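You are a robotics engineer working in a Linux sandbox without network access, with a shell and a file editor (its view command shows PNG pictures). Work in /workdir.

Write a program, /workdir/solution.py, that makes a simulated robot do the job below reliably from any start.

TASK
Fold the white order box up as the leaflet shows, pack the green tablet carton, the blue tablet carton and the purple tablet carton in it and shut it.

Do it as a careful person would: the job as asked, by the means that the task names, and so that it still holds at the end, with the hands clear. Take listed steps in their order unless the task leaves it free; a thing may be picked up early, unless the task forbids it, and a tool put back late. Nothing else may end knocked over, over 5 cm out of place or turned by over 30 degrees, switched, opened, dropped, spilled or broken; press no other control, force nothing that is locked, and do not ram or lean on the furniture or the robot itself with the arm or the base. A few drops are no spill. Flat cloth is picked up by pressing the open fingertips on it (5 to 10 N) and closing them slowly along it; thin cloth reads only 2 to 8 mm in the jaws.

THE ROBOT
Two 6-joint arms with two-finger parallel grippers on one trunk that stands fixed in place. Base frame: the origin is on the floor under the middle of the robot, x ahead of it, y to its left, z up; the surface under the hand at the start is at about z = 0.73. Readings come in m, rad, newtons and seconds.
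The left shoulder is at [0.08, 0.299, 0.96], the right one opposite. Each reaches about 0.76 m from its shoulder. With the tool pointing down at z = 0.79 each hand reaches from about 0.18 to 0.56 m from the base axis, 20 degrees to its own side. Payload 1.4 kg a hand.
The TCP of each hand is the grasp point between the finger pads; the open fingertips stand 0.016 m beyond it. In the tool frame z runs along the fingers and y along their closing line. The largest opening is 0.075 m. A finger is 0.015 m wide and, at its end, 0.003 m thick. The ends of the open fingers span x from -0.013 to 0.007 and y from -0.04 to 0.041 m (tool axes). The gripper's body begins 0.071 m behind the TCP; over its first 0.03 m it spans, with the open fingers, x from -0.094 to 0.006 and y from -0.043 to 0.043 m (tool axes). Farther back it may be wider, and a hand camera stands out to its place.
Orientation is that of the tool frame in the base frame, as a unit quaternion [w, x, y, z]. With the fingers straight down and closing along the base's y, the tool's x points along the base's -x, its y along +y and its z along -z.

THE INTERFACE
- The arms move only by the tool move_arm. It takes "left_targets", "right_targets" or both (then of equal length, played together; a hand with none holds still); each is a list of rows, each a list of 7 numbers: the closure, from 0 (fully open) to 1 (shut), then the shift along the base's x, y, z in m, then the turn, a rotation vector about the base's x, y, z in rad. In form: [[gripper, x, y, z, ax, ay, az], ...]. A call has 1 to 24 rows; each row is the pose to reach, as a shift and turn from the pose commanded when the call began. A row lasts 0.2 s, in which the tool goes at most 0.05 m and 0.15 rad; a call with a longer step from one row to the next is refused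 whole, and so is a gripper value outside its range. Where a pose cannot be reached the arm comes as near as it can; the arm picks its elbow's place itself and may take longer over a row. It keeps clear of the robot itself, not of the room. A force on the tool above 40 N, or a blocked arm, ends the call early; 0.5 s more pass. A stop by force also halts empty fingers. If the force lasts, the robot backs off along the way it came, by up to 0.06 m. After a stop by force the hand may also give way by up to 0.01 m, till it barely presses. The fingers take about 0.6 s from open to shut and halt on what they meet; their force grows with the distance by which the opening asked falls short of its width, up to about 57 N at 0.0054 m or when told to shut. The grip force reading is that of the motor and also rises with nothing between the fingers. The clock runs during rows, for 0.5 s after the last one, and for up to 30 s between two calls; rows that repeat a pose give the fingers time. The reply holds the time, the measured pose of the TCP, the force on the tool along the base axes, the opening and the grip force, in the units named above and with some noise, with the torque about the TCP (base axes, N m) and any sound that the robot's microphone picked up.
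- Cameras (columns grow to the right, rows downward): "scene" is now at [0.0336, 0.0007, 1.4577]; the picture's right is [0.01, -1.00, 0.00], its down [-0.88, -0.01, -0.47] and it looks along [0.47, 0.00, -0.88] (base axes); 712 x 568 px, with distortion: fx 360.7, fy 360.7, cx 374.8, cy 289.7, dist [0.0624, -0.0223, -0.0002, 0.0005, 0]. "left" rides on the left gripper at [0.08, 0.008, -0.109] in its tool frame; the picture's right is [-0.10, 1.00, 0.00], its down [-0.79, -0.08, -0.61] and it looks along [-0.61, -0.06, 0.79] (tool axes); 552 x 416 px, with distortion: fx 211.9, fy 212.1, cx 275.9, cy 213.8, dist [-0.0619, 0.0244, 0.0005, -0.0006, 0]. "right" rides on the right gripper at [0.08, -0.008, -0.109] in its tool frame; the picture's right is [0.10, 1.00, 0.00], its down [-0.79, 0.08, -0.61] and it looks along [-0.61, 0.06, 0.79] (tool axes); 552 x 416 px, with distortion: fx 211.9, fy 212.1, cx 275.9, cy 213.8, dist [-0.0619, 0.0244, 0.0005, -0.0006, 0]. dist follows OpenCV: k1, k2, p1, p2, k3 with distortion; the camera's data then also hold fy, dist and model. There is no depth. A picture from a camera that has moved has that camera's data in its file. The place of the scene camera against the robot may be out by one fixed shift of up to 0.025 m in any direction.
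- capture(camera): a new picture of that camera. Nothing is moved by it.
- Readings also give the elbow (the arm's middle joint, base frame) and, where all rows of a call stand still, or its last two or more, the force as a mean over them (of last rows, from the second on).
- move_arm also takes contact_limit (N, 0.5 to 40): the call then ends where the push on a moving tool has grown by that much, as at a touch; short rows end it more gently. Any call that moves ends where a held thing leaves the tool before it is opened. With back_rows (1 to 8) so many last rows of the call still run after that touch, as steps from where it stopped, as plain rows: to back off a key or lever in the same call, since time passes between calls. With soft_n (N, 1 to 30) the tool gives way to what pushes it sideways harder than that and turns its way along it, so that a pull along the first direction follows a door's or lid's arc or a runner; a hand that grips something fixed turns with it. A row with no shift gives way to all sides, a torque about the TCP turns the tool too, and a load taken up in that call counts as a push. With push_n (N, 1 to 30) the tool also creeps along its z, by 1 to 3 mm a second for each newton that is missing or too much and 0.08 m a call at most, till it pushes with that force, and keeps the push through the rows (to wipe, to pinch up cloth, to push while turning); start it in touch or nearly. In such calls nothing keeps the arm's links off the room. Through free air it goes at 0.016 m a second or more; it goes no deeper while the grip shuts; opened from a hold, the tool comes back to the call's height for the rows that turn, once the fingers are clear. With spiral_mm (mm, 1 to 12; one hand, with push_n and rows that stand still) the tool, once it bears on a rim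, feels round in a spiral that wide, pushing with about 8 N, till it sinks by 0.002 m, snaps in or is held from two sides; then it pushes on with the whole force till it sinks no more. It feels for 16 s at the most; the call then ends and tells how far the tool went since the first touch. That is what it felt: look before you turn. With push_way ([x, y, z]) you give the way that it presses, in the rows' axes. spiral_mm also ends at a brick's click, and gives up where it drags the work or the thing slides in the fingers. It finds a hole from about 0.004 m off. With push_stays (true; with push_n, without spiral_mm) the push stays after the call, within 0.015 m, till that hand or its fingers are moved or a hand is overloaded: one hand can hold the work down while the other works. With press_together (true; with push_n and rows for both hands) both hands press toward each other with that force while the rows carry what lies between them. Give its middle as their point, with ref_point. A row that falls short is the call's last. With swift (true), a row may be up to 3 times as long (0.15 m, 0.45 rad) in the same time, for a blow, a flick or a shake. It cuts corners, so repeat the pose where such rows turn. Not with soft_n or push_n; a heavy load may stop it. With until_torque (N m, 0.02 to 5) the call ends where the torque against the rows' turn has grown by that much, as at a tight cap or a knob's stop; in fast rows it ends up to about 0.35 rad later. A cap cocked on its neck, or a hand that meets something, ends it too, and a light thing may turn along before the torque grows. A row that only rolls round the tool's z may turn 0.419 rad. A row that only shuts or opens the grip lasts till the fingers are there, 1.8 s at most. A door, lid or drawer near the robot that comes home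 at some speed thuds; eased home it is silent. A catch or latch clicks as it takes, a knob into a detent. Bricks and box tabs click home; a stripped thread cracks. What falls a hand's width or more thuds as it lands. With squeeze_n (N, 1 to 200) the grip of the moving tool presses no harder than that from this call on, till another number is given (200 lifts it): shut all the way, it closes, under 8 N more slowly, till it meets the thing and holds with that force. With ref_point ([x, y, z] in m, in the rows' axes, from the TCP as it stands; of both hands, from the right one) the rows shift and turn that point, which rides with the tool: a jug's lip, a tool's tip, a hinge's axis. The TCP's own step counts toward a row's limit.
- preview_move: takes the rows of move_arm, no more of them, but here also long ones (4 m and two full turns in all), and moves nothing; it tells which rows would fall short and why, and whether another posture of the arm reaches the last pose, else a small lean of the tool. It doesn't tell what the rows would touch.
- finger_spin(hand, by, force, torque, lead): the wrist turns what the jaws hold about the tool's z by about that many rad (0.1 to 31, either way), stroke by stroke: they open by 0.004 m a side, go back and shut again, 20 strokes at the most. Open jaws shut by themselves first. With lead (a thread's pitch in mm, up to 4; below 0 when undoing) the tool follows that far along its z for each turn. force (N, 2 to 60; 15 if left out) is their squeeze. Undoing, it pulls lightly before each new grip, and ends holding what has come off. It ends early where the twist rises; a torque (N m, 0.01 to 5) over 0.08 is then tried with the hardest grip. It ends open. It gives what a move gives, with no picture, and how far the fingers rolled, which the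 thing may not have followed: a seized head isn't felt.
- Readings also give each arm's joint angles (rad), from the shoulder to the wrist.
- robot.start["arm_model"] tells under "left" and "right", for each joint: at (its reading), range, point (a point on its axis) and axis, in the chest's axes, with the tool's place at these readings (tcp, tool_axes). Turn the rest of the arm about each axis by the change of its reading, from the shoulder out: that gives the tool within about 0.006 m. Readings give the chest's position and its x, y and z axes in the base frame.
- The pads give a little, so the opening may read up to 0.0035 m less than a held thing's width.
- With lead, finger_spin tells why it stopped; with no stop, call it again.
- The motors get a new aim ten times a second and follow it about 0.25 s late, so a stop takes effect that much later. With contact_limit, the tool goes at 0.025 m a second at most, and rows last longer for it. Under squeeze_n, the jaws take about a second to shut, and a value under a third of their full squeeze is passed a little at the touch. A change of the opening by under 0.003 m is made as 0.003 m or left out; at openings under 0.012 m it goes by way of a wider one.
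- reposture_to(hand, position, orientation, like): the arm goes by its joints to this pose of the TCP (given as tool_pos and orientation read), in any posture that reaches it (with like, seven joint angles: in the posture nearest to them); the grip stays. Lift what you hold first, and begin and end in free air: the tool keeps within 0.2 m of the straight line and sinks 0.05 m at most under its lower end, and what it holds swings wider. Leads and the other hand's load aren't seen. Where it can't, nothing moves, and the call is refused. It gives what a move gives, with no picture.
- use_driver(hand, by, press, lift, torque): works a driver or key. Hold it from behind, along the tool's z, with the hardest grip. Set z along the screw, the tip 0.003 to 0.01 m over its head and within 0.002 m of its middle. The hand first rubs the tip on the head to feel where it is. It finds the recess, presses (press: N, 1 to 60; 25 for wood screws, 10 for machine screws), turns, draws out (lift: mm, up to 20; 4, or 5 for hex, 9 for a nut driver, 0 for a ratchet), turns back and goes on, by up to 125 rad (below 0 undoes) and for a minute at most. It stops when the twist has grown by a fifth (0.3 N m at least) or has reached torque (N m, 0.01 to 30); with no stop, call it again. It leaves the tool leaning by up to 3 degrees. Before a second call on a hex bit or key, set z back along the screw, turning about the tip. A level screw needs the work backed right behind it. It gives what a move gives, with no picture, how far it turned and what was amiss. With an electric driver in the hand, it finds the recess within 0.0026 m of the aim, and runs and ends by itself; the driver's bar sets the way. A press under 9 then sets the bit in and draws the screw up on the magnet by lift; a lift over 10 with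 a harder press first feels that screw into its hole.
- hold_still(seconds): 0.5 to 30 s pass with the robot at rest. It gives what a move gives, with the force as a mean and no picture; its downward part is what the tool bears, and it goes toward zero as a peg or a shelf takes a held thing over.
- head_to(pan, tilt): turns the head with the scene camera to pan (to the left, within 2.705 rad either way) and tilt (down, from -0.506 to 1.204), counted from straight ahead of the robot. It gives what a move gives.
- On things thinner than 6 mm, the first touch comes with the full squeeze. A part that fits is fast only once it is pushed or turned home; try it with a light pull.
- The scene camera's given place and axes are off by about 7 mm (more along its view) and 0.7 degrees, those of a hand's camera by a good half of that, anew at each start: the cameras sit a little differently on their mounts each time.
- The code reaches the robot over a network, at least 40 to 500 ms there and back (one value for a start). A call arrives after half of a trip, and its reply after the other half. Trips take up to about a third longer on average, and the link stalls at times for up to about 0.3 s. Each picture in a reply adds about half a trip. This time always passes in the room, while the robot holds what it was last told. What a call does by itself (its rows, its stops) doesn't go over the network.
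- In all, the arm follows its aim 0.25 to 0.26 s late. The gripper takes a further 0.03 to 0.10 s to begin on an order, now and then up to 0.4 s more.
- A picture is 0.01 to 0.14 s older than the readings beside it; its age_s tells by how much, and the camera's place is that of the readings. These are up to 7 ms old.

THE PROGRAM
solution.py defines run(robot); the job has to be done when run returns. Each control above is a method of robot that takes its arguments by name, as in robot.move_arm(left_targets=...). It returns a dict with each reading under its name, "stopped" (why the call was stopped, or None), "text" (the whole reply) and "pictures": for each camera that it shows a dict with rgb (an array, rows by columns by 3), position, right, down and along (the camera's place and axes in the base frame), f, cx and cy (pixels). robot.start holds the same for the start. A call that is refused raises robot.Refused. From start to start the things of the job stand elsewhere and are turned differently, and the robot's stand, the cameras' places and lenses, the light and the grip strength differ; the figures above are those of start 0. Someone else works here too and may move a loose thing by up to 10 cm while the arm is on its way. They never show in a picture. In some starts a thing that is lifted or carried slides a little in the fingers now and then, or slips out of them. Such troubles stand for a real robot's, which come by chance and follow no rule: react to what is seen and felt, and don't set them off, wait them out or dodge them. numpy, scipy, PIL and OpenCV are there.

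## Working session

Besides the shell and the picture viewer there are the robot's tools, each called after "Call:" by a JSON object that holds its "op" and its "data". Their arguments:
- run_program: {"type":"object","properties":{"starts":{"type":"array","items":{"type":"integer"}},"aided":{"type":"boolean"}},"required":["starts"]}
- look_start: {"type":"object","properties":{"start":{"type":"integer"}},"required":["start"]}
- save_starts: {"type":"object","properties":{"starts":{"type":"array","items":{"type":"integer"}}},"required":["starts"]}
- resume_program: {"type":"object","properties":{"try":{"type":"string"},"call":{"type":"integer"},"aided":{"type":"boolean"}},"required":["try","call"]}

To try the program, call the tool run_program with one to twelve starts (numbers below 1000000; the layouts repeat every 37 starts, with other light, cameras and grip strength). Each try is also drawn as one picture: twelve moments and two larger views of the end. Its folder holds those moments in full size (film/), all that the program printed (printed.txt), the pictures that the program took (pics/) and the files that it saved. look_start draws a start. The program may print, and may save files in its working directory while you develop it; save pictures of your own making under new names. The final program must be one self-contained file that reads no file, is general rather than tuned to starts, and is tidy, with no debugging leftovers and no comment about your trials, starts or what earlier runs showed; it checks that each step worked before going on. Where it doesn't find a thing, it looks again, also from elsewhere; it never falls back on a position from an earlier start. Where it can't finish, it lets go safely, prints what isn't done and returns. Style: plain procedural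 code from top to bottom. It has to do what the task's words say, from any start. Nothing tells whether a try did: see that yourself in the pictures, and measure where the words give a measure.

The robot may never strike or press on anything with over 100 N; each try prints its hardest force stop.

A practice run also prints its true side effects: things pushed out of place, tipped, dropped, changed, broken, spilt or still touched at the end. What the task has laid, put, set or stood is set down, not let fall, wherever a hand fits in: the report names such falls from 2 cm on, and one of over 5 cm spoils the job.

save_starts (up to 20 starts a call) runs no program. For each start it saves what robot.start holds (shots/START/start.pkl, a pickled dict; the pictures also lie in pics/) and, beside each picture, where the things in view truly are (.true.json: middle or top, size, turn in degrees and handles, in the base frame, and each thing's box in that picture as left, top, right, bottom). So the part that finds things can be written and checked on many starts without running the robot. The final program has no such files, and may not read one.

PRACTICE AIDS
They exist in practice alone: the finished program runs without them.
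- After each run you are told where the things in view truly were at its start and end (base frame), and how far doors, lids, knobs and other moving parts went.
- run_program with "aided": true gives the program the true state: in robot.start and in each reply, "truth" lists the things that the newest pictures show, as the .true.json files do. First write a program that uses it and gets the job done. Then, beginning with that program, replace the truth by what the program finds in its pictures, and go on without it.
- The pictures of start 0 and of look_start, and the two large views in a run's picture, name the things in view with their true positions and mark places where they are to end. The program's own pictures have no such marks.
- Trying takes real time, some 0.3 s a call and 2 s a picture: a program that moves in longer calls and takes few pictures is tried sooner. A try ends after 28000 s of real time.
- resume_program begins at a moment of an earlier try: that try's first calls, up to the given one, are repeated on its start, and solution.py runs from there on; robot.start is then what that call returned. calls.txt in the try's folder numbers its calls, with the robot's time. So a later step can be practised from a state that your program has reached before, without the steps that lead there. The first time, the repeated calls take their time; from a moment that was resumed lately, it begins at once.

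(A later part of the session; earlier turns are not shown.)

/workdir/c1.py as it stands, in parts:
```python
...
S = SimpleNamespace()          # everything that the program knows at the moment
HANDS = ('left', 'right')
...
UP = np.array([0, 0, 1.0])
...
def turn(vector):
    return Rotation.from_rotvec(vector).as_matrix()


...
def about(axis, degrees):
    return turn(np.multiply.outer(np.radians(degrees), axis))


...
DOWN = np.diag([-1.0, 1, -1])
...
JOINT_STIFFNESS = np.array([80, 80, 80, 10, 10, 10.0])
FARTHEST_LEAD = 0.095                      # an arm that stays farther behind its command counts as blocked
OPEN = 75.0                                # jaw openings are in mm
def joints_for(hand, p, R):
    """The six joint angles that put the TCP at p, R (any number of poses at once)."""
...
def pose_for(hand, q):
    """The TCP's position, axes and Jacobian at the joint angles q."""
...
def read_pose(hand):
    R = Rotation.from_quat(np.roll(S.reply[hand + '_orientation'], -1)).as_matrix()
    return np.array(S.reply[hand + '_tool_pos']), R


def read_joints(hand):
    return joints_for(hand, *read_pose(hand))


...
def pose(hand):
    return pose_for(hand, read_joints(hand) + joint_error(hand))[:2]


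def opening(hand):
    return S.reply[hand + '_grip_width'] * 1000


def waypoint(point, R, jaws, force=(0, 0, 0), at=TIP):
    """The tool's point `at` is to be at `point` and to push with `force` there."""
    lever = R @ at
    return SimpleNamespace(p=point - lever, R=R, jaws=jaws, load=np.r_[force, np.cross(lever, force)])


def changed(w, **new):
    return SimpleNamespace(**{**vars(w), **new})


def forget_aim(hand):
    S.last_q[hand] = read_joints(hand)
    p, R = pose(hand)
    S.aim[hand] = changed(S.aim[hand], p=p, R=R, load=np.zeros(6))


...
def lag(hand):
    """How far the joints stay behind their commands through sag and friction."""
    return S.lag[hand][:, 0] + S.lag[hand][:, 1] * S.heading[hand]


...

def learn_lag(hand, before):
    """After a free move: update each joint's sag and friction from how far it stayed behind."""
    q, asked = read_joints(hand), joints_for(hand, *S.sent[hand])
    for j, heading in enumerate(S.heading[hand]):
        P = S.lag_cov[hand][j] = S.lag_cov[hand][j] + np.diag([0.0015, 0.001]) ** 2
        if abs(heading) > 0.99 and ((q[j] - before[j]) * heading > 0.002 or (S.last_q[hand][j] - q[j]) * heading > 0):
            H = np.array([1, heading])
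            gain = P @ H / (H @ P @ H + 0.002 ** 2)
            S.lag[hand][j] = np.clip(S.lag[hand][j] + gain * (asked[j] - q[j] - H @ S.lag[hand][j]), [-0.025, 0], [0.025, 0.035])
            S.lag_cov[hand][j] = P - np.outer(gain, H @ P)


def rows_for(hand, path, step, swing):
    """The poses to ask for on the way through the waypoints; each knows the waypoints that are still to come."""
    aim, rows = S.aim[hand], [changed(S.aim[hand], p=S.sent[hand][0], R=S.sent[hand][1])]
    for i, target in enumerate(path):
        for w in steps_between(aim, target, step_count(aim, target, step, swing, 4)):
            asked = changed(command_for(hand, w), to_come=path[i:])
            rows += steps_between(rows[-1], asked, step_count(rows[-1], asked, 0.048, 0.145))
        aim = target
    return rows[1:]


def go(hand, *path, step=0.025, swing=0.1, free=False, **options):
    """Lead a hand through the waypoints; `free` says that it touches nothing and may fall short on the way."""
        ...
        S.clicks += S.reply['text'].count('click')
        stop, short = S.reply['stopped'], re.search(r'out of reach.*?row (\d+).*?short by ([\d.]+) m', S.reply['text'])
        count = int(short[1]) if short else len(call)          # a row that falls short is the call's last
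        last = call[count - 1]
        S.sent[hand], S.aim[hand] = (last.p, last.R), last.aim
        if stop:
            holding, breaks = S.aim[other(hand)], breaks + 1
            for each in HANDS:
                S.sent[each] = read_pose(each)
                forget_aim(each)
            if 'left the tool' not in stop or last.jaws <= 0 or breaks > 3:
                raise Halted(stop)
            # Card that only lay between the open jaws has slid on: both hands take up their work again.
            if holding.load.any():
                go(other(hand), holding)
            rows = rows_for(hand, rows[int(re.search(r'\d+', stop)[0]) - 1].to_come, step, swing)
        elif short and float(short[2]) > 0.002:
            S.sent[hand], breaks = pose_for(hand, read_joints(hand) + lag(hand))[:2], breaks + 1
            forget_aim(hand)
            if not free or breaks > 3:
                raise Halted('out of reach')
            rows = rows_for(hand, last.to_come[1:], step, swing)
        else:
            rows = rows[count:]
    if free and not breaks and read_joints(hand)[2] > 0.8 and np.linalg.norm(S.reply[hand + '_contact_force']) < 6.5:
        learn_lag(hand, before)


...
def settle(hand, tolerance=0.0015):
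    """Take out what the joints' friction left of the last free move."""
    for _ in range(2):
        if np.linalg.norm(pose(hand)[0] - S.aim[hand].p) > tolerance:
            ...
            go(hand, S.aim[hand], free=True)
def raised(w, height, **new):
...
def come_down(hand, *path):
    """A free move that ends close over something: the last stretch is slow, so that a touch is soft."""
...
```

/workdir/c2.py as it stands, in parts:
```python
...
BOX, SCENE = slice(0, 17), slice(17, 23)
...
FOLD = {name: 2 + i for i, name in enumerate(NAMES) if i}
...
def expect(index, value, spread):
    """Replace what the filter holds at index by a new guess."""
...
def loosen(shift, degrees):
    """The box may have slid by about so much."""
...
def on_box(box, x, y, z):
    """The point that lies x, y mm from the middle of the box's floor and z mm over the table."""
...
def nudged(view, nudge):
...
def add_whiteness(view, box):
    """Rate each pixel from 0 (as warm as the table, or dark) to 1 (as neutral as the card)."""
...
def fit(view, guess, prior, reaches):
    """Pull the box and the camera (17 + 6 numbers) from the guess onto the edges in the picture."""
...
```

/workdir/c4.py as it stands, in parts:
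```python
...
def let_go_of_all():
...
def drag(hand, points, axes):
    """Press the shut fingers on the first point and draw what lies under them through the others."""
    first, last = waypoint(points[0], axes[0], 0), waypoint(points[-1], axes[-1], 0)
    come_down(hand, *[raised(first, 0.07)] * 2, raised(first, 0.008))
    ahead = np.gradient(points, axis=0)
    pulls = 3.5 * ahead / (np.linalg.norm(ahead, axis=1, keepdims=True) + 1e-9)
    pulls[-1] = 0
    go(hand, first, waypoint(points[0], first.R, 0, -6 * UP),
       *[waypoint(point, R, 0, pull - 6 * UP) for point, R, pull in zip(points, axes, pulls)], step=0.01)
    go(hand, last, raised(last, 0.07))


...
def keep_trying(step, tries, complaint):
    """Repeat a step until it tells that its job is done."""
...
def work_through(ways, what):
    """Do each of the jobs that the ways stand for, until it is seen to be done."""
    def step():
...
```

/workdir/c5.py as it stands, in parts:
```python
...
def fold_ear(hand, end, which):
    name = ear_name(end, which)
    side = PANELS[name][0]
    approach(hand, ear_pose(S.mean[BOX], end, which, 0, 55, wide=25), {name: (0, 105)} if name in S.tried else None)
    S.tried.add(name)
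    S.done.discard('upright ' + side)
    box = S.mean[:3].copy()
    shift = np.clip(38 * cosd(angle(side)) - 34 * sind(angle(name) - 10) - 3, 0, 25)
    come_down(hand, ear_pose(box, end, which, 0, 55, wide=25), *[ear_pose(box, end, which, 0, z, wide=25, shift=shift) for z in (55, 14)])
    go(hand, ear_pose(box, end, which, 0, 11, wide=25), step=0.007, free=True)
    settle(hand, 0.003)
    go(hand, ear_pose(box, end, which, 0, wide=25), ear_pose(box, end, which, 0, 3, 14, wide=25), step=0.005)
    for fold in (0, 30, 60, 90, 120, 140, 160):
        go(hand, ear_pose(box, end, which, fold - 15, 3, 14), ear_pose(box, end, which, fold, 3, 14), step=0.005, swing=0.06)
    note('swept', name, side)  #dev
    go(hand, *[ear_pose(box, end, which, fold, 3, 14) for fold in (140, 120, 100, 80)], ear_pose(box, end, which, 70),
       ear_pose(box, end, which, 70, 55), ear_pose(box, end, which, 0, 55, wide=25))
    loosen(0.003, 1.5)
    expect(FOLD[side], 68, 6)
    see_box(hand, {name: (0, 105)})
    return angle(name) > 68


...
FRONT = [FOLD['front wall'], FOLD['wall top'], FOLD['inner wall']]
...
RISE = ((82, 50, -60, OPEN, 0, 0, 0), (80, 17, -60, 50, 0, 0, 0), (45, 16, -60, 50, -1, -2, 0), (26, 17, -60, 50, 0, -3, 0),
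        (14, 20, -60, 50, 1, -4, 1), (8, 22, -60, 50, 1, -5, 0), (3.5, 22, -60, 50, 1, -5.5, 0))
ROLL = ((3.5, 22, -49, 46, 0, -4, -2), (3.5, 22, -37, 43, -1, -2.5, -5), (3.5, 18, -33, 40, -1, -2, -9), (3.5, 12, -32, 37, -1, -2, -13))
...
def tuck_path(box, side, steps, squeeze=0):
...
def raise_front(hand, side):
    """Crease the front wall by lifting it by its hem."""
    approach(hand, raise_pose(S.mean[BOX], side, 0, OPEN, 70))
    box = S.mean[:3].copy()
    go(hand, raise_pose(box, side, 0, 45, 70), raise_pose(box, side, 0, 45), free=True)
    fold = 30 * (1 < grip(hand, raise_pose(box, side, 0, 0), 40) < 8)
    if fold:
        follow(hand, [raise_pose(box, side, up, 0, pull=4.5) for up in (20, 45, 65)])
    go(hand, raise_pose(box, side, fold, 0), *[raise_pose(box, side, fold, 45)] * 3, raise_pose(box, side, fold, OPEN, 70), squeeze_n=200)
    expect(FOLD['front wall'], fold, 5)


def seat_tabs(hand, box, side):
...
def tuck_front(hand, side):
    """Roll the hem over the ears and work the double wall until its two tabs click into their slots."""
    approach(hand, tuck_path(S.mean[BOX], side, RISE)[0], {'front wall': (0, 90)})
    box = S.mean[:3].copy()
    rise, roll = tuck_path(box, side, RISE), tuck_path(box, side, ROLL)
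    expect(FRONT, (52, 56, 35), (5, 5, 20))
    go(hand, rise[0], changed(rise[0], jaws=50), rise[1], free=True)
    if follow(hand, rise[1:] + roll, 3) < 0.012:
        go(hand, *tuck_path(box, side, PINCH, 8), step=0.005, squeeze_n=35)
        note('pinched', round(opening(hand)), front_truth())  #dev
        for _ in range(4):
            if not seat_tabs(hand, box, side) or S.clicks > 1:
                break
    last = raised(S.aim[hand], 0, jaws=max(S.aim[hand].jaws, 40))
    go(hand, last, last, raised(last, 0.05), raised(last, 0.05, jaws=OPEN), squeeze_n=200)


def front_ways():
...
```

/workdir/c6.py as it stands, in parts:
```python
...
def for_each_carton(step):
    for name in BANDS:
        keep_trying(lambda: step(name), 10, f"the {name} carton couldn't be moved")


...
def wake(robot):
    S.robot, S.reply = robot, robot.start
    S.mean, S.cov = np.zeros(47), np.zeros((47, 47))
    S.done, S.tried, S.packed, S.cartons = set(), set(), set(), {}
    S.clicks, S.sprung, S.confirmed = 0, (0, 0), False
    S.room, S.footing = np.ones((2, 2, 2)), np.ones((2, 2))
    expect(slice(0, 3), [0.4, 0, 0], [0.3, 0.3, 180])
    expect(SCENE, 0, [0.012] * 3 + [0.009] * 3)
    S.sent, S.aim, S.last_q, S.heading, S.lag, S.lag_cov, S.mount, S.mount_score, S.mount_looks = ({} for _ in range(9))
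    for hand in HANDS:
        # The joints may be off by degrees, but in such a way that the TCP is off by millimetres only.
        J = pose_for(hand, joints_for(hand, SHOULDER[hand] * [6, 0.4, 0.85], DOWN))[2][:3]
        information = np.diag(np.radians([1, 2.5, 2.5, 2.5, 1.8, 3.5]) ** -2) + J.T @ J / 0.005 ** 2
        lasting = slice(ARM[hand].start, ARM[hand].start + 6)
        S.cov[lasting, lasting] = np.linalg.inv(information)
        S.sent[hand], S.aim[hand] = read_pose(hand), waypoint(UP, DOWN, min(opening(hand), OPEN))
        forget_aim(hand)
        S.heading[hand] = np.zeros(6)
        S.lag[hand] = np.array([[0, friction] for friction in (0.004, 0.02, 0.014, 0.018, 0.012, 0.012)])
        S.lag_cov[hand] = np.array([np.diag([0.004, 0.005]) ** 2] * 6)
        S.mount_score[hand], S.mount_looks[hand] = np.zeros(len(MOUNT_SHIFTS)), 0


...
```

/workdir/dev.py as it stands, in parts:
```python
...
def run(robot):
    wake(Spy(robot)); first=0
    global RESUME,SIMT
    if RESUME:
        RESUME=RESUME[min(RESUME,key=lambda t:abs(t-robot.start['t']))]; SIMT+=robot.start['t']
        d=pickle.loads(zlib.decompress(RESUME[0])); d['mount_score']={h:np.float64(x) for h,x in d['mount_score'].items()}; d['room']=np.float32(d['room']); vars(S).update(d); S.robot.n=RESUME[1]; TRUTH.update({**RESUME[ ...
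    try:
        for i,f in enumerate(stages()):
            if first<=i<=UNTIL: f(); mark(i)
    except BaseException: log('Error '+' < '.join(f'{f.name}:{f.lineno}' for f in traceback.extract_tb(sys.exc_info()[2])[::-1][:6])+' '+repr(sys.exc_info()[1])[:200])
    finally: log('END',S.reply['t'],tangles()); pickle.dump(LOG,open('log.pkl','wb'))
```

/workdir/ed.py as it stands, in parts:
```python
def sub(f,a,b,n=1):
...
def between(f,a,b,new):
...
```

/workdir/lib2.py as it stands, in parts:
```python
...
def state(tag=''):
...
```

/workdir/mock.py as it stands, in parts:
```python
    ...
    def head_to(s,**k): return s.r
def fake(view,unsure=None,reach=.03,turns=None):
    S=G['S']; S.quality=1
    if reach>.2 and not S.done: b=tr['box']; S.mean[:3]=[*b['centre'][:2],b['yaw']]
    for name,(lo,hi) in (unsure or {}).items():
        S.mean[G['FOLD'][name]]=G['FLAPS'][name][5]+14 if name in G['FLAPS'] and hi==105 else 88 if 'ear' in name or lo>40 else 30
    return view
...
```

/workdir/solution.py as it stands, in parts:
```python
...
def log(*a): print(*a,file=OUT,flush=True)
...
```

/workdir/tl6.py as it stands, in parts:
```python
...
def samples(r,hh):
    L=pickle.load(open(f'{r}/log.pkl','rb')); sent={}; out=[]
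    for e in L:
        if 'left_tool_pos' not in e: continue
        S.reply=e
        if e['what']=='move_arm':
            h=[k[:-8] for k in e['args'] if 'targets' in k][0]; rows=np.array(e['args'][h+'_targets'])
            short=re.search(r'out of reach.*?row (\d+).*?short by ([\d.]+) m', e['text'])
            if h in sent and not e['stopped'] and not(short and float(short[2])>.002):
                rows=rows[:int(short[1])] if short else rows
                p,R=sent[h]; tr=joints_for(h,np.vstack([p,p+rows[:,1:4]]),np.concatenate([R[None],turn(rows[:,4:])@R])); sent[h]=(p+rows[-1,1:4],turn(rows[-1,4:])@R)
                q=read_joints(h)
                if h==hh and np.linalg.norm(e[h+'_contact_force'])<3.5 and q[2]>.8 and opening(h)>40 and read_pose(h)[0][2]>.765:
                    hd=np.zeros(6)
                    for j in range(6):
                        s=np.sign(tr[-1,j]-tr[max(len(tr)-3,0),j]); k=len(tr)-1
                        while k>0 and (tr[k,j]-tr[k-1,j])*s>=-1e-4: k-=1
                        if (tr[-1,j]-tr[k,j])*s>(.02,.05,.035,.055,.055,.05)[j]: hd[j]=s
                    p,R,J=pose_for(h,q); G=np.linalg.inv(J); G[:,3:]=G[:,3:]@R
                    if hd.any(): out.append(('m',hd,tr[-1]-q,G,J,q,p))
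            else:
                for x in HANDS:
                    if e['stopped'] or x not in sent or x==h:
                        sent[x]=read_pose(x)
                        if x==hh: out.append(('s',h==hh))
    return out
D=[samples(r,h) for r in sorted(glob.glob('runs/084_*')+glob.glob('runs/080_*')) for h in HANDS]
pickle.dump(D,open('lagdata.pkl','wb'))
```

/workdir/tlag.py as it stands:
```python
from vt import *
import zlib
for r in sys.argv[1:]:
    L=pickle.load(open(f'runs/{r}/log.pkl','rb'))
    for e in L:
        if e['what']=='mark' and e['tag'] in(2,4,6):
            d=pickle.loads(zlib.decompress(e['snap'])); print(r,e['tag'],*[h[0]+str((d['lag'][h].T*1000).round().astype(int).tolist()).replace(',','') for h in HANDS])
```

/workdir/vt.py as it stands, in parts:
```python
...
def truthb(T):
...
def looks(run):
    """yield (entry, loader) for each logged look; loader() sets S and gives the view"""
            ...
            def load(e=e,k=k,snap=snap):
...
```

```bash
cd /workdir && python3 tq.py 084_start156 640 696 | cut -c1-170; ls runs/084_start156/ runs/084_start156/film
```

```text
640 1021 r n1 [ 0.292 -0.588  0.842] w0 F [ 1  0 -2] q [-0.9   0.9   1.15  1.35  0.06  0.24]    bw 0 [ 0.266 -0.255  0.732] -28
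643 1028 r n24 [ 0.326 -0.306  0.842] w74 F [-1  0 -1] q [ 0.11  0.33  2.04  0.9  -0.   -0.93]  stopped in row 24 (right hand)  bw 0 [ 0.237 -0.235  0.731] -12
644 1030 r n4 [ 0.333 -0.302  0.904] w74 F [ 0 -1  0] q [ 0.11  0.2   1.91  1.09 -0.03 -0.93]    bw 0 [ 0.237 -0.235  0.731] -12
645 1031 r n4 [ 0.328 -0.3    0.812] w74 F [ 0 -1  1] q [ 0.11  0.42  2.05  0.81 -0.03 -0.9 ]    bw 0 [ 0.236 -0.235  0.731] -12
  look right 0.56 [   0.261   -0.233 -370.475] true [ 0.236 -0.235  0.731] -12.0 0
648 1035 r n7 [ 0.362 -0.253  0.837] w74 F [ 1 -1  5] q [ 0.29  0.29  2.09  0.68  0.01 -1.01]    bw 0 [ 0.228 -0.229  0.731] -9
649 1037 r n5 [ 0.358 -0.255  0.89 ] w74 F [ 0  0 -1] q [ 0.28  0.17  2.    0.88  0.02 -1.01]    bw 0 [ 0.228 -0.229  0.731] -9
650 1039 r n5 [ 0.365 -0.244  0.825] w74 F [1 0 0] q [ 0.29  0.3   2.12  0.61 -0.03 -1.02]  stopped in row 5 (right hand):  bw 0 [ 0.228 -0.229  0.731] -9
651 1041 r n5 [ 0.35  -0.248  0.874] w74 F [-1  0  0] q [ 0.28  0.17  2.06  0.82 -0.04 -1.02]    bw 0 [ 0.228 -0.229  0.731] -9
652 1043 r n5 [ 0.283 -0.275  0.792] w74 F [1 1 1] q [ 0.28  0.43  2.18  0.79  0.   -1.03]    bw 0 [ 0.228 -0.229  0.731] -9
653 1044 r n4 [ 0.291 -0.274  0.842] w74 F [0 0 0] q [ 0.28  0.32  2.09  0.98  0.   -1.03]    bw 0 [ 0.227 -0.23   0.731] -10
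654 1046 r n5 [ 0.305 -0.266  0.802] w74 F [ 0 -1  1] q [ 0.29  0.39  2.16  0.76  0.   -1.02]    bw 0 [ 0.227 -0.23   0.731] -10
  look right 0.54 [   0.251   -0.227 -367.666] true [ 0.227 -0.23   0.731] -10.0 0
657 1049 r n2 [ 0.309 -0.251  0.791] w45 F [0 0 0] q [ 0.34  0.4   2.19  0.68 -0.01 -1.03]    bw 0 [ 0.227 -0.23   0.731] -10
658 1050 r n1 [ 0.317 -0.252  0.794] w45 F [ 0  1 -1] q [ 0.33  0.39  2.18  0.67 -0.   -1.02]    bw 0 [ 0.227 -0.23   0.731] -10
659 1050 r n1 [ 0.306 -0.256  0.794] w45 F [0 0 1] q [ 0.33  0.39  2.18  0.7   0.   -1.03]    bw 0 [ 0.227 -0.23   0.731] -10
660 1052 r n3 [ 0.309 -0.255  0.777] w45 F [ 0 -1  0] q [ 0.33  0.45  2.2   0.63  0.   -1.03]    bw 0 [ 0.227 -0.23   0.731] -10
661 1052 r n1 [ 0.311 -0.255  0.776] w24 F [0 0 0] q [ 0.33  0.45  2.2   0.62  0.   -1.03]    bw 0 [ 0.227 -0.23   0.731] -10
663 1056 r n8 [ 0.371 -0.246  0.776] w1 F [-3 -1  2] q [ 0.31  0.61  1.91  0.77  0.   -1.26]    bw 1 [ 0.283 -0.241  0.736] 2
664 1058 r n6 [ 0.377 -0.245  0.81 ] w74 F [ 0  0 -2] q [ 0.31  0.53  1.87  0.87  0.01 -1.26]    bw 0 [ 0.284 -0.241  0.731] 3
  look right 0.68 [   0.312   -0.236 -355.449] true [ 0.284 -0.241  0.731] 3.0 0
667 1065 r n24 [ 0.282 -0.594  0.884] w74 F [-1  0  1] q [-0.91  0.72  1.25  1.31 -0.04 -0.25]    bw 0 [ 0.284 -0.241  0.731] 3
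668 1066 r n2 [ 0.279 -0.59   0.81 ] w74 F [0 0 0] q [-0.91  0.8   1.42  1.06 -0.04 -0.25]    bw 0 [ 0.284 -0.241  0.731] 3
671 1068 r n3 [ 0.291 -0.589  0.781] w59 F [1 0 0] q [-0.88  0.85  1.45  0.95 -0.03 -0.19]    bw 0 [ 0.284 -0.241  0.731] 3
672 1069 r n1 [ 0.297 -0.587  0.779] w59 F [ 2 -2 -1] q [-0.87  0.85  1.46  0.93 -0.03 -0.19]    bw 0 [ 0.284 -0.241  0.731] 3
673 1070 r n1 [ 0.287 -0.578  0.78 ] w59 F [ 2 -2  0] q [-0.87  0.85  1.47  0.97 -0.01 -0.19]    bw 0 [ 0.284 -0.241  0.731] 3
674 1071 r n4 [ 0.293 -0.585  0.758] w59 F [0 0 0] q [-0.86  0.89  1.49  0.88 -0.   -0.19]    bw 0 [ 0.284 -0.241  0.731] 3
675 1073 r n1 [ 0.293 -0.586  0.758] w38 F [ 0 -2  3] q [-0.86  0.89  1.49  0.87  0.   -0.18]    bw 0 [ 0.284 -0.241  0.731] 3
677 1075 r n2 [ 0.295 -0.588  0.784] w38 F [ 0 -1 -1] q [-0.86  0.85  1.44  0.97  0.   -0.18]    bw 0 [ 0.284 -0.241  0.731] 3
678 1081 r n24 [ 0.244 -0.325  0.811] w38 F [ 2 -2  0] q [-0.36  0.01  2.56  0.61 -0.    1.2 ]    bw 0 [ 0.284 -0.241  0.731] 3
679 1083 r n7 [ 0.223 -0.245  0.804] w38 F [ 0 -1  1] q [ 0.07 -0.08  2.68  0.6   0.    1.64]    bw 0 [ 0.284 -0.241  0.731] 3
680 1083 r n1 [ 0.226 -0.243  0.802] w38 F [-2 -2  0] q [ 0.08 -0.02  2.64  0.61  0.    1.66]    bw 0 [ 0.284 -0.241  0.731] 3
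681 1084 r n1 [ 0.23  -0.244  0.806] w38 F [-1  1  0] q [ 0.07 -0.01  2.61  0.65  0.    1.64]    bw 0 [ 0.284 -0.241  0.731] 3
  look right 0.74 [   0.31    -0.235 -355.556] true [ 0.284 -0.241  0.731] 3.0 0
684 1086 r n2 [ 0.224 -0.244  0.804] w38 F [-1 -1 -1] q [ 0.07 -0.01  2.62  0.65 -0.    1.64]    bw 0 [ 0.284 -0.241  0.731] 3
685 1087 r n2 [ 0.202 -0.245  0.785] w38 F [ 0 -7 33] q [ 0.07  0.07  2.67  0.6  -0.01  1.66]    bw 0 [ 0.272 -0.242  0.746] 2
686 1088 r n1 [ 0.214 -0.244  0.787] w38 F [-2 -4 20] q [ 0.07  0.09  2.63  0.6  -0.01  1.63]    bw 0 [ 0.273 -0.242  0.731] 2
687 1089 r n1 [ 0.214 -0.243  0.787] w38 F [-1 -4 20] q [ 0.07  0.09  2.63  0.6  -0.01  1.63]    bw 0 [ 0.273 -0.242  0.731] 2
688 1090 r n5 [ 0.212 -0.244  0.787] w38 F [ 1 -1  5] q [ 0.06  0.09  2.64  0.6  -0.02  1.62]  stopped in row 3 (right hand):  bw 0 [ 0.273 -0.242  0.731] 2
689 1091 r n4 [ 0.209 -0.244  0.785] w38 F [ 3 -7 27] q [ 0.07  0.13  2.61  0.63 -0.01  1.63]   OOR bw 0 [ 0.273 -0.242  0.732] 2
690 1093 r n5 [ 0.235 -0.243  0.838] w63 F [0 0 0] q [ 0.08 -0.07  2.5   0.84  0.01  1.63]    bw 0 [ 0.266 -0.242  0.731] 1
691 1097 r n15 [ 0.119 -0.489  1.007] w74 F [-2  2 -1] q [-1.28 -0.1   1.81  1.44 -0.    0.05]    bw 0 [ 0.266 -0.242  0.731] 1
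694 1103 r n15 [ 0.208 -0.262  0.842] w0 F [ 0 -1  1] q [0.07 0.16 2.33 1.04 0.09 1.22]   OOR bw 0 [ 0.266 -0.242  0.731] 1
695 1104 r n1 [ 0.214 -0.246  0.844] w0 F [2 0 0] q [0.17 0.12 2.34 1.02 0.09 1.3 ]    bw 0 [ 0.266 -0.242  0.731] 1
runs/084_start156/:
calls.txt
film
film.png
log.pkl
log.txt
pics
printed.txt
solution.py

runs/084_start156/film:
00_0s.png
01_38s.png
02_84s.png
03_124s.png
04_200s.png
05_272s.png
06_416s.png
07_579s.png
08_715s.png
09_835s.png
10_1028s.png
11_1123s.png
```

```bash
cd /workdir && cat > tg.py <<'E'
from vt import *
A=[]
for r in sorted(glob.glob('runs/084_*')+glob.glob('runs/080_*')):
    L=pickle.load(open(f'{r}/log.pkl','rb')); D={h:[] for h in HANDS}; first=None
    for e in L:
        if 'left_tool_pos' in e: S.reply=e
        if e['what']=='look' and e['view0']['camera']!='scene' and e['q']>.65:
            h=e['view0']['camera']; S.mean=e['post']; m=(pose(h)[0]-read_pose(h)[0])*1000; g=(S.mean[:2]-e['truth']['box']['centre'][:2])*1000
            D[h].append(np.r_[g,m[:2]-g,m[2]])
    s=''
    for h in HANDS:
        d=np.array(D[h]); A.append(d); s+=f' {h[0]} n{len(d)} gauge0 {d[0,:2].round()} gauge {np.median(d[:,:2],0).round()} true off {np.median(d[:,2:],0).round()} sd {d[:,2:].std(0).round()} |'
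    print(r[5:],s.replace('.','').replace('  ',' '))
A=np.vstack(A); print('rms',np.sqrt((A**2).mean(0)))
E
python3 tg.py
```

```text
080_start136  l n55 gauge0 [2 1] gauge [3 0] true off [-0 -1 -1] sd [2 1 1] | r n13 gauge0 [1 2] gauge [ 1 -1] true off [ 2 -1 -2] sd [3 2 2] |
080_start137  l n8 gauge0 [ 6 -1] gauge [ 5 -3] true off [-3 -5 1] sd [3 2 2] | r n51 gauge0 [4 1] gauge [ 1 -3] true off [ 1 -1 -0] sd [2 2 1] |
080_start138  l n29 gauge0 [ 1 -4] gauge [2 2] true off [ 1 -2 -1] sd [1 2 1] | r n33 gauge0 [ 2 -1] gauge [3 2] true off [-0 1 1] sd [2 1 1] |
080_start139  l n38 gauge0 [ 4 -4] gauge [0 2] true off [-2 1 -2] sd [2 3 2] | r n29 gauge0 [ 3 -3] gauge [2 1] true off [ 2 2 -2] sd [2 1 2] |
080_start140  l n15 gauge0 [ 2 -2] gauge [-11 -8] true off [ 2 2 -2] sd [2 2 1] | r n56 gauge0 [-2 2] gauge [-12 -5] true off [ 2 -11 -4] sd [4 4 3] |
080_start141  l n11 gauge0 [-3 -8] gauge [-2 1] true off [ 1 7 -0] sd [2 3 3] | r n52 gauge0 [-1 -4] gauge [ 0 -2] true off [ 1 1 -1] sd [2 2 1] |
080_start142  l n9 gauge0 [6 3] gauge [5 4] true off [ 1 -3 -2] sd [2 1 2] | r n57 gauge0 [7 0] gauge [9 2] true off [-0 5 -2] sd [2 3 1] |
080_start143  l n29 gauge0 [ 2 -4] gauge [ 2 -0] true off [-2 -2 -3] sd [2 2 2] | r n29 gauge0 [ 2 -1] gauge [ 1 -1] true off [ 1 1 -1] sd [2 1 1] |
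080_start144  l n39 gauge0 [-1 -5] gauge [-2 -1] true off [-0 4 -2] sd [1 2 1] | r n16 gauge0 [ 0 -4] gauge [-3 -1] true off [3 1 1] sd [2 1 2] |
080_start145  l n37 gauge0 [-4 -4] gauge [-8 1] true off [ 3 5 -2] sd [2 3 1] | r n34 gauge0 [-5 0] gauge [-7 -0] true off [ 4 -9 -3] sd [2 3 2] |
080_start146  l n39 gauge0 [6 1] gauge [2 0] true off [-1 -3 -1] sd [2 2 1] | r n15 gauge0 [3 2] gauge [ 0 -2] true off [ 1 -1 -0] sd [1 2 1] |
080_start147  l n47 gauge0 [-1 -2] gauge [-8 2] true off [ 0 3 -1] sd [1 3 1] | r n22 gauge0 [-2 3] gauge [-9 0] true off [ -0 -10 -3] sd [2 3 2] |
084_start148  l n39 gauge0 [-3 -7] gauge [-1 5] true off [ 1 3 -2] sd [3 2 1] | r n34 gauge0 [ 2 -5] gauge [1 4] true off [-1 8 -2] sd [3 2 2] |
084_start149  l n40 gauge0 [-1 -4] gauge [-3 5] true off [ 3 2 -3] sd [3 4 1] | r n47 gauge0 [ 2 -2] gauge [-2 0] true off [-0 2 -0] sd [2 2 2] |
084_start150  l n43 gauge0 [4 1] gauge [ 5 -0] true off [ 2 -4 -1] sd [3 4 2] | r n17 gauge0 [ 3 -0] gauge [ 7 -5] true off [-1 3 0] sd [1 2 1] |
084_start151  l n27 gauge0 [1 0] gauge [-2 -2] true off [ 2 0 -1] sd [1 1 1] | r n28 gauge0 [-1 3] gauge [-5 -3] true off [ 1 -6 -2] sd [1 3 2] |
084_start152  l n39 gauge0 [ 3 -1] gauge [5 0] true off [-1 -2 -1] sd [2 2 1] | r n12 gauge0 [ 4 -0] gauge [ 6 -0] true off [-1 4 0] sd [2 2 2] |
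084_start153  l n52 gauge0 [8 4] gauge [16 -5] true off [-5 -9 -3] sd [4 3 2] | r n11 gauge0 [6 3] gauge [15 -4] true off [ 1 -0 1] sd [2 2 3] |
084_start154  l n38 gauge0 [ -8 -12] gauge [-9 -2] true off [ 1 8 -3] sd [4 3 2] | r n33 gauge0 [-6 -4] gauge [-9 -2] true off [ 4 -8 -1] sd [2 3 3] |
084_start155  l n6 gauge0 [-2 -3] gauge [-7 -2] true off [ 3 0 -0] sd [1 3 2] | r n57 gauge0 [-4 0] gauge [-9 -3] true off [ 1 -5 -1] sd [2 4 1] |
084_start156  l n8 gauge0 [ 3 -6] gauge [9 4] true off [-6 1 -2] sd [2 3 3] | r n47 gauge0 [ 4 -7] gauge [22 4] true off [-4 11 -2] sd [4 5 2] |
084_start157  l n11 gauge0 [-12 -12] gauge [-9 -4] true off [ 5 21 -3] sd [3 6 4] | r n51 gauge0 [-6 -3] gauge [-4 -1] true off [-0 -4 -2] sd [1 2 1] |
084_start158  l n13 gauge0 [-5 -4] gauge [2 0] true off [ 2 4 -1] sd [2 1 2] | r n53 gauge0 [-3 -0] gauge [ 2 -1] true off [ 1 3 -2] sd [2 2 1] |
084_start159  l n32 gauge0 [-4 -4] gauge [-6 5] true off [ 1 6 -1] sd [3 3 1] | r n33 gauge0 [-3 -2] gauge [-4 1] true off [ 1 -1 -1] sd [2 3 1] |
rms [7.499  3.5598 3.2049 5.9526 2.5513]
```

View /workdir/runs/084_start156/film/10_1028s.png

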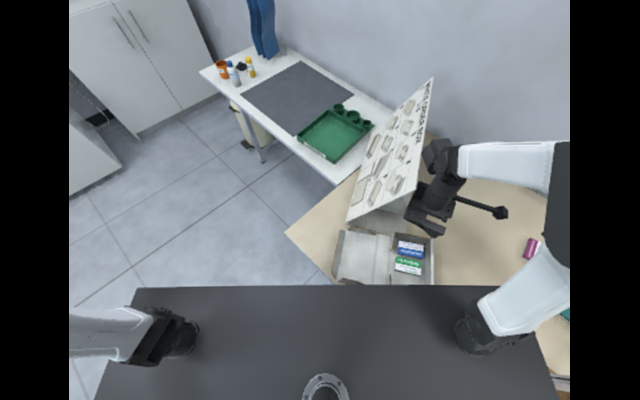

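View /workdir/runs/084_start152/pics/600_left.png

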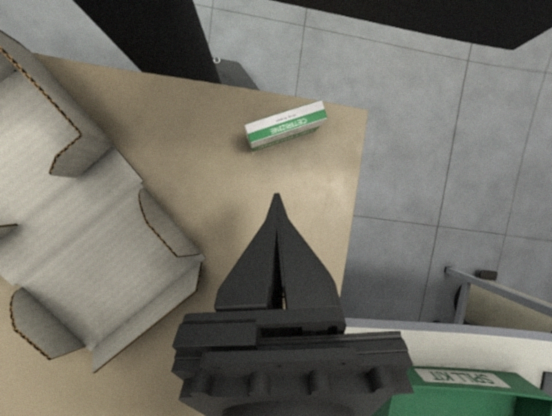

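```bash
cd /workdir && mkdir -p old/v084 && cp c?.py dev.py old/v084/ && cat ed.py && python3 - <<'E'
from ed import *
sub('c1.py','''FARTHEST_LEAD = 0.095 ''','''# How far each joint usually stays behind its command through sag, and through friction.
USUAL_LAG = np.r_[np.zeros(6), 0.004, 0.016, 0.01, 0.018, 0.018, 0.016]
FARTHEST_LEAD = 0.095 ''')
sub('c1.py','''    return S.lag[hand][:, 0] + S.lag[hand][:, 1] * S.heading[hand]
''','''    return S.lag[hand][:6] + S.lag[hand][6:] * S.heading[hand]


def guess_command(hand, guess, doubt=1):
    """The robot has set the hand's commanded pose itself, to about the guess."""
    S.sent[hand], P = guess, S.lag_cov[hand]
    P[12:] = P[:, 12:] = 0
    P[12:, 12:] = np.diag(doubt * np.repeat([0.003, 0.02], 3)) ** 2
    forget_aim(hand)
''')
between('c1.py','def learn_lag(hand, before):','def rows_for(','''def learn_lag(hand, before):
    """After a free move: from how far the joints stayed behind, update their sag and friction, and the pose commanded."""
    q, heading, (p, R) = read_joints(hand), S.heading[hand], S.sent[hand]
    slid = (abs(heading) > 0.99) & (((q - before) * heading > 0.002) | ((S.last_q[hand] - q) * heading > 0))
    S.lag[hand] = 0.9 * S.lag[hand] + 0.1 * USUAL_LAG
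    kept = np.repeat([0.9, 0.9, 1], 6)
    P = S.lag_cov[hand] * np.outer(kept, kept) + np.diag(np.repeat([0.0015, 0.001, 0], 6)) ** 2
    joints_per_move = np.linalg.inv(pose_for(hand, q)[2])
    H = np.hstack([np.eye(6), np.diag(heading), -joints_per_move[:, :3], -joints_per_move[:, 3:] @ R])[slid]
    gain = P @ H.T @ np.linalg.inv(H @ P @ H.T + np.eye(len(H)) * 0.004 ** 2)
    change = gain @ np.clip(joints_for(hand, p, R) - q - lag(hand), -0.06, 0.06)[slid]
    S.lag[hand] = np.clip(S.lag[hand] + change[:12], USUAL_LAG * 0.3 - 0.01 * (USUAL_LAG == 0), USUAL_LAG + 0.012)
    S.sent[hand], S.lag_cov[hand] = (p + change[12:15], R @ turn(change[15:])), P - gain @ H @ P


''')
sub('c1.py','''                S.sent[each] = read_pose(each)
                forget_aim(each)
''','''                guess_command(each, read_pose(each), 1 if each == hand else 0.4)
''')
sub('c1.py','''            S.sent[hand], breaks = pose_for(hand, read_joints(hand) + lag(hand))[:2], breaks + 1
            forget_aim(hand)
''','''            guess_command(hand, pose_for(hand, read_joints(hand) + lag(hand))[:2], 1.5)
            breaks += 1
''')
sub('c6.py','''        S.sent[hand], S.aim[hand] = read_pose(hand), waypoint(UP, DOWN, min(opening(hand), OPEN))
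        forget_aim(hand)
        S.heading[hand] = np.zeros(6)
        S.lag[hand] = np.array([[0, friction] for friction in (0.004, 0.02, 0.014, 0.018, 0.012, 0.012)])
        S.lag_cov[hand] = np.array([np.diag([0.004, 0.005]) ** 2] * 6)
''','''        S.aim[hand], S.heading[hand] = waypoint(UP, DOWN, min(opening(hand), OPEN)), np.zeros(6)
        S.lag[hand], S.lag_cov[hand] = USUAL_LAG, np.eye(18) * 0.004 ** 2
        guess_command(hand, read_pose(hand), 1.5)
''')
sub('c6.py','keep_trying(lambda: step(name), 10,','keep_trying(lambda: step(name), 16,')
sub('c6.py','S.clicks, S.sprung, S.confirmed = 0, (0, 0), False','S.clicks, S.tucks, S.sprung, S.confirmed = 0, 0, (0, 0), False')
sub('c4.py','''    come_down(hand, *[raised(first, 0.07)] * 2, raised(first, 0.008))
''','''    come_down(hand, *[raised(first, 0.07)] * 2, raised(first, 0.008))
    settle(hand, 0.004)
''')
sub('c5.py','''    box = S.mean[:3].copy()
    rise, roll = tuck_path(box, side, RISE), tuck_path(box, side, ROLL)
''','''    # A hem that has been bent out of shape slips off the inner fingertip, so further tries go further in.
    box = np.r_[on_box(S.mean, 0, (0, 1, 3.5, 6)[S.tucks % 4], 0)[:2], S.mean[2]]
    S.tucks += 1
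    rise, roll = tuck_path(box, side, RISE), tuck_path(box, side, ROLL)
''')
sub('c5.py','''    go(hand, last, last, raised(last, 0.05), raised(last, 0.05, jaws=OPEN), squeeze_n=200)
''','''    go(hand, last, last, raised(last, 0.05), raised(last, 0.05, jaws=OPEN), squeeze_n=200)
    loosen(0.006, 1.5)
''')
sub('c5.py','''    expect(FOLD['front wall'], fold, 5)
''','''    expect(FOLD['front wall'], fold, 5)
    loosen(0.002, 0.5)
''')
sub('dev.py',"vars(S).update(d); S.robot.n","""d={k:v for k,v in d.items() if k not in('lag','lag_cov') or d['lag']['left'].ndim==1}; vars(S).update(d); S.robot.n""")
sub('mock.py','def fake(view,unsure=None,reach=.03,turns=None):','def fake(view,unsure=None,reach=.03,turns=None,least=0):')
E
sed -i 's/\.T\*1000/*1000/' tlag.py
python3 mk.py 8 2100 && time python3 mock.py 058_start39 -1 | tail -5
cat > xd.py <<'E'
def stages():
    def again():
        for h in HANDS: guess_command(h, read_pose(h))
        S.robot.n = CALL
        b = TRUTH['box']; expect(slice(0, 3), [0.374, 0.099, 171], [.006, .006, 2]); expect(FRONT, (42, 56, 35), (5, 5, 20)); S.tucks = 2
        let_go_of_all()
        work_through(front_ways(), 'front')
    return [None] * 5 + [again]
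CALL = 558
E
X=xd.py python3 mk.py 5 330 084_start149 4
```

```text
def sub(f,a,b,n=1):
    s=open(f).read(); assert s.count(a)>=1,(f,a); open(f,'w').write(s.replace(a,b) if n==0 else s.replace(a,b,n))
def between(f,a,b,new):
    s=open(f).read(); i=s.index(a); j=s.index(b,i) if b else len(s); open(f,'w').write(s[:i]+new+s[j:])
058_start39 ok 0 warn 8 legs 390 calls 872 s cpu 14

resume runs/084_start149 call 368 t 653.9
real	0m14.367s
user	0m13.863s
sys	0m0.687s
```

```bash
cd /workdir && cat > tcam.py <<'E'
# refit each hand look against the true box with a free camera -> true tool poses
from vt import *
out=[]
for r in sorted(glob.glob('runs/084_*')+glob.glob('runs/080_*')):
    r=r[5:]; L=pickle.load(open(f'runs/{r}/log.pkl','rb')); rd={}; last=None
    for e in L:
        if 'left_tool_pos' in e: last=e
        if e['what']=='look': rd[e['call']]=last
    marks=[e for e in L if e['what']=='mark']
    if len(marks)<3: continue
    import zlib; mount=pickle.loads(zlib.decompress(marks[1]['snap']))['mount']
    for e,load in looks(r):
        if e['what']!='look' or e['view0']['camera']=='scene' or e['q']<.68 or not e['view']: continue
        v=load(); h=v.camera; b=truthb(e['truth']); post=e['post']
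        if e['truth']['box'].get('tilt',0)>0: continue
        T=about(UP,b[2]-post[2]); c0=np.r_[post[:2],0]; c1=np.r_[b[:2],0]
        v=changed(v,at=c1+T@(e['view']['at']-c0),pivot=c1+T@(e['view']['pivot']-c0),R=T@e['view']['R'])
        S.mean[BOX]=np.r_[b[:3],post[3:17]]; add_whiteness(v,S.mean[BOX])
        prior=np.diag(np.r_[1e-4,1e-4,.05,np.where(post[3:17]>3,2,.3),[.01]*3,[.03]*3])**2
        f=fit(v,S.mean[BOX],prior,(4,3,2)); v=nudged(v,f.state[17:]); S.reply=rd[e['call']]
        out.append(dict(run=r,hand=h,call=e['call'],q=read_joints(h),read=read_pose(h),p=v.pivot,R=v.R@mount[h][1].T,info=f.information,prior=prior,quality=f.quality,moved=f.state[17:]))
    pickle.dump(out,open('camdata.pkl','wb'))
E
nohup python3 tcam.py > tcam.out 2>&1 &
```

```text
(no output)
```

Call:
{"op": "resume_program", "data": {"try": "084_start149", "call": 558, "aided": true}}

```text
start 149: the program ran to its end; ended at 1247 s after 248 calls; force stops 1, the hardest at 40 N; side effects: order box is still touched; order box front is still touched; order box inner is still touched; picture: runs/085_start149/film.png
truly, at the start (base frame, m): white order box middle [0.291, 0.069, 0.731], turned -67.0 degrees; green tablet carton middle [0.32, 0.284, 0.738], turned 88.0 degrees; white order box inside top [0.292, 0.069, 0.733], turned -67.0 degrees; blue tablet carton middle [0.512, 0.281, 0.738], turned -146.0 degrees; purple tablet carton middle [0.287, -0.189, 0.738], turned 126.0 degrees; white order box right front ear middle [0.259, -0.06, 0.731], turned to -0.0 degrees (shut 90.0, open 0.0); white order box front wall middle [0.219, 0.039, 0.731], turned to -0.0 degrees (shut 90.0, open 0.0); white order box right side middle [0.332, -0.03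, 0.731], turned to 0.0 degrees (shut 90.0, open 0.0); white order box wall top middle [0.197, 0.03, 0.731], turned to -0.0 degrees (shut 90.0, open 0.0); white order box inner wall middle [0.176, 0.021, 0.731], turned to -0.0 degrees (shut 90.0, open 0.0); white order box right back ear middle [0.402, -0.001, 0.731], turned to 0.0 degrees (shut 90.0, open 0.0); white order box back wall middle [0.362, 0.098, 0.731], turned to -0.0 degrees (shut 90.0, open 0.0); white order box left front ear middle [0.177, 0.137, 0.731], turned to -0.0 degrees (shut 90.0, open 0.0); white order box left side middle [0.25, 0.168, 0.731], turned to 0.0 degrees (shut 90.0, open 0.0); white order box right lid wing middle [0.468, 0.037, 0.731], turned to 0.0 degrees (shut 90.0, open 0.0); white order box left back ear middle [0.32, 0.197, 0.731], turned to 0.0 degrees (shut 90.0, open 0.0)
truly, at the end (base frame, m): white order box middle [0.376, 0.087, 0.731], turned 169.0 degrees; green tablet carton middle [0.255, -0.333, 0.738], turned 89.0 degrees; white order box inside top [0.375, 0.085, 0.733], turned 169.0 degrees; blue tablet carton middle [0.512, 0.281, 0.738], turned -146.0 degrees; purple tablet carton middle [0.207, -0.61, 0.738], turned 89.0 degrees; white order box inner wall middle [0.386, 0.136, 0.756], turned to 121.9 degrees (shut 90.0, open 0.0); white order box front wall middle [0.387, 0.142, 0.752], turned to 90.7 degrees (shut 90.0, open 0.0); white order box wall top middle [0.386, 0.139, 0.774], turned to 57.2 degrees (shut 90.0, open 0.0); white order box back wall middle [0.361, 0.011, 0.731], turned to 0.2 degrees (shut 90.0, open 0.0); white order box right front ear middle [0.326, 0.151, 0.753], turned to 89.9 degrees (shut 90.0, open 0.0); white order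 box right back ear middle [0.302, 0.046, 0.753], turned to 87.5 degrees (shut 90.0, open 0.0); white order box left back ear middle [0.428, 0.019, 0.753], turned to 83.3 degrees (shut 90.0, open 0.0); white order box right side middle [0.29, 0.104, 0.752], turned to 87.6 degrees (shut 90.0, open 0.0); white order box left side middle [0.461, 0.07, 0.752], turned to 87.7 degrees (shut 90.0, open 0.0); white order box lid middle [0.346, -0.06, 0.732], turned to -0.2 degrees (shut 90.0, open 0.0); white order box right lid wing middle [0.251, -0.043, 0.732], turned to 0.2 degrees (shut 90.0, open 0.0)
truly, parts that move: white order box right front ear turns from 90 (shut) to 0 (open) degrees: -0 at the start, -27.9 to 172 on the way, 89.9 at the end; white order box front wall turns from 90 (shut) to 0 (open) degrees: -0 at the start, -0.3 to 90.7 on the way, 90.7 at the end; white order box right side turns from 90 (shut) to 0 (open) degrees: 0 at the start, 0 to 146 on the way, 87.6 at the end; white order box wall top turns from 90 (shut) to 0 (open) degrees: -0 at the start, -7.1 to 103.6 on the way, 57.2 at the end; white order box inner wall turns from 90 (shut) to 0 (open) degrees: -0 at the start, -0.2 to 124.9 on the way, 121.9 at the end; white order box right back ear turns from 90 (shut) to 0 (open) degrees: 0 at the start, -27.9 to 172 on the way, 87.5 at the end; white order box back wall turns from 90 (shut) to 0 (open) degrees: -0 at the start, -0.5 to 6.1 on the way, 0.2 at the end; white order box left front ear turns from 90 (shut) to 0 (open) degrees: -0 at the start, -27.9 to 172 on the way, 89.9 at the end
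```

```bash
cd /workdir; ./lg.sh 085_start149 -1 9 zzzz 5000; cat tcam.out; ls -la camdata.pkl; pgrep -f tcam.py
```

```text
## runs/085_start149
way (right, 1) [0.25]|L 564 r q76 [-4 5 1] wt55/24 iw21/63|L 569 l q79 [-4 5 1] fw33/39 wt55/24 iw21/63|0 [-1 1] 39/24/63 S87/87 E92/88|1 [-2 -1] 40/27/64 S87/87 E92/88|2 [0 1] 43/27/64 S87/87 E92/88|3 [2 -0] 62/27/64 S87/87 E92/88|4 [1 1] 78/27/64 S87/87 E92/88|5 [0 -0] 91/27/64 S87/87 E92/91|6 [1 1] 90/27/64 S87/87 E92/90|7 [3 7] 76/39/77 S87/87 E92/89|8 [2 7] 78/43/84 S88/88 E89/88|9 [1 5] 80/44/88 S89/89 E89/89|pinched 16 90/45/121 S89/89 E90/90|squeezed 8.3 12 91/59/120 S87/88 E90/90|eased 0 91/62/117 S88/88 E90/90|squeezed 8.3 12 91/60/120 S88/88 E90/90|eased 0 90/62/117 S88/88 E90/90|squeezed 8.6 13 91/60/119 S88/88 E90/90|eased 0 91/60/119 S88/88 E90/90|squeezed 8.3 11 91/59/120 S88/88 E90/90|eased 0 90/62/117 S88/88 E90/90|L 637 l q80 [-3 8 1] fw51/52 wt57/27 iw46/69|0 [-1 -1] 52/27/69 S87/87 E88/88|1 [0 -0] 52/27/69 S87/87 E88/88|2 [-2 -1] 52/27/69 S87/87 E88/88|3 [1 -2] 68/27/69 S87/87 E88/88|4 [0 2] 79/27/69 S87/87 E88/88|5 [1 1] 87/27/69 S87/87 E89/89|6 [1 1] 88/27/69 S87/87 E90/89|7 [5 9] 59/27/73 S87/87 E90/89|8 [5 8] 58/20/90 S87/87 E90/89|9 [7 6] 55/16/102 S87/87 E90/89|pinched 36 59/7/113 S88/88 E91/90|squeezed 35.8 11 77/6/116 S90/88 E96/88|L 676 l q79 [-1 9 1] fw51/52 wt57/19 iw39/69|0 [-2 2] 52/19/69 S87/87 E92/88|1 [-1 -4] 52/19/69 S87/87 E92/88|2 [-1 -1] 52/21/69 S87/87 E92/88|3 [0 -1] 58/21/69 S87/87 E92/88|4 [1 4] 61/21/69 S87/87 E92/88|5 [0 2] 75/21/69 S87/87 E92/88|6 [0 1] 74/21/69 S87/87 E92/88|7 [3 5] 61/34/77 S87/87 E92/88|8 [4 5] 56/36/87 S88/88 E92/88|9 [2 1] 57/27/98 S90/90 E93/89|pinched 35 64/-3/124 S92/92 E113/113|squeezed 35.8 24 79/-7/121 S87/92 E92/123|L 710 l q81 [-2 10 0] fw50/52 wt56/12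 iw35/71|0 [-1 -1] 52/12/71 S87/87 E92/89|1 [-1 -3] 52/12/71 S87/87 E92/89|2 [0 1] 52/17/72 S87/87 E92/89|3 [-1 -3] 62/17/71 S87/87 E92/89|4 [1 4] 62/17/71 S87/87 E92/89|5 [1 3] 73/18/71 S87/87 E92/89|6 [0 2] 76/18/71 S87/87 E92/89|7 [3 5] 62/31/81 S87/87 E91/89|8 [4 5] 56/32/90 S88/88 E92/89|9 [3 0] 57/24/101 S90/90 E93/90|pinched 35 64/-4/125 S92/92 E113/113|squeezed 35.8 23 80/-6/120 S87/92 E92/124|L 746 l q84 [1 3 0] wt55/12 iw31/73|way (right, 1) [0.26]|L 750 r q80 [0 3 0] wt55/12 iw31/73|L 755 l q82 [-3 3 0] fw45/52 wt56/12 iw32/73|0 [-1 1] 52/12/73 S87/87 E92/89|1 [-1 -1] 52/13/73 S87/87 E92/89|2 [-3 -2] 52/19/73 S87/87 E92/89|3 [0 -1] 71/19/73 S87/87 E92/89|4 [2 3] 78/19/73 S87/87 E92/89|5 [1 0] 91/19/73 S87/87 E92/90|6 [1 0] 90/19/73 S87/87 E92/90|7 [3 7] 77/33/84 S87/87 E92/89|8 [2 7] 79/37/90 S88/88 E89/88|9 [2 4] 81/37/95 S89/89 E89/89|pinched 16 90/43/123 S89/89 E90/90|squeezed 8.3 7 91/57/122 S87/88 E90/90|eased 0 91/61/118 S88/88 E90/90|squeezed 8.3 8 91/57/122 S88/88 E90/90|eased 0 91/61/118 S88/88 E90/90|squeezed 8.3 7 91/57/122 S88/88 E90/90|Error call:2125 < go:250 < seat_tabs:1511 < tuck_front:1530 < fold_front:1550 < step:1254 KeyboardInterrupt(time)|END 1246.8 Rs88 Ls88 Rfe90 Lfe90 Rbe88 Lbe83 fw91 wt57 iw122|
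-rw-r--r-- 1 agent agent 13546034 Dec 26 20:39 camdata.pkl
```

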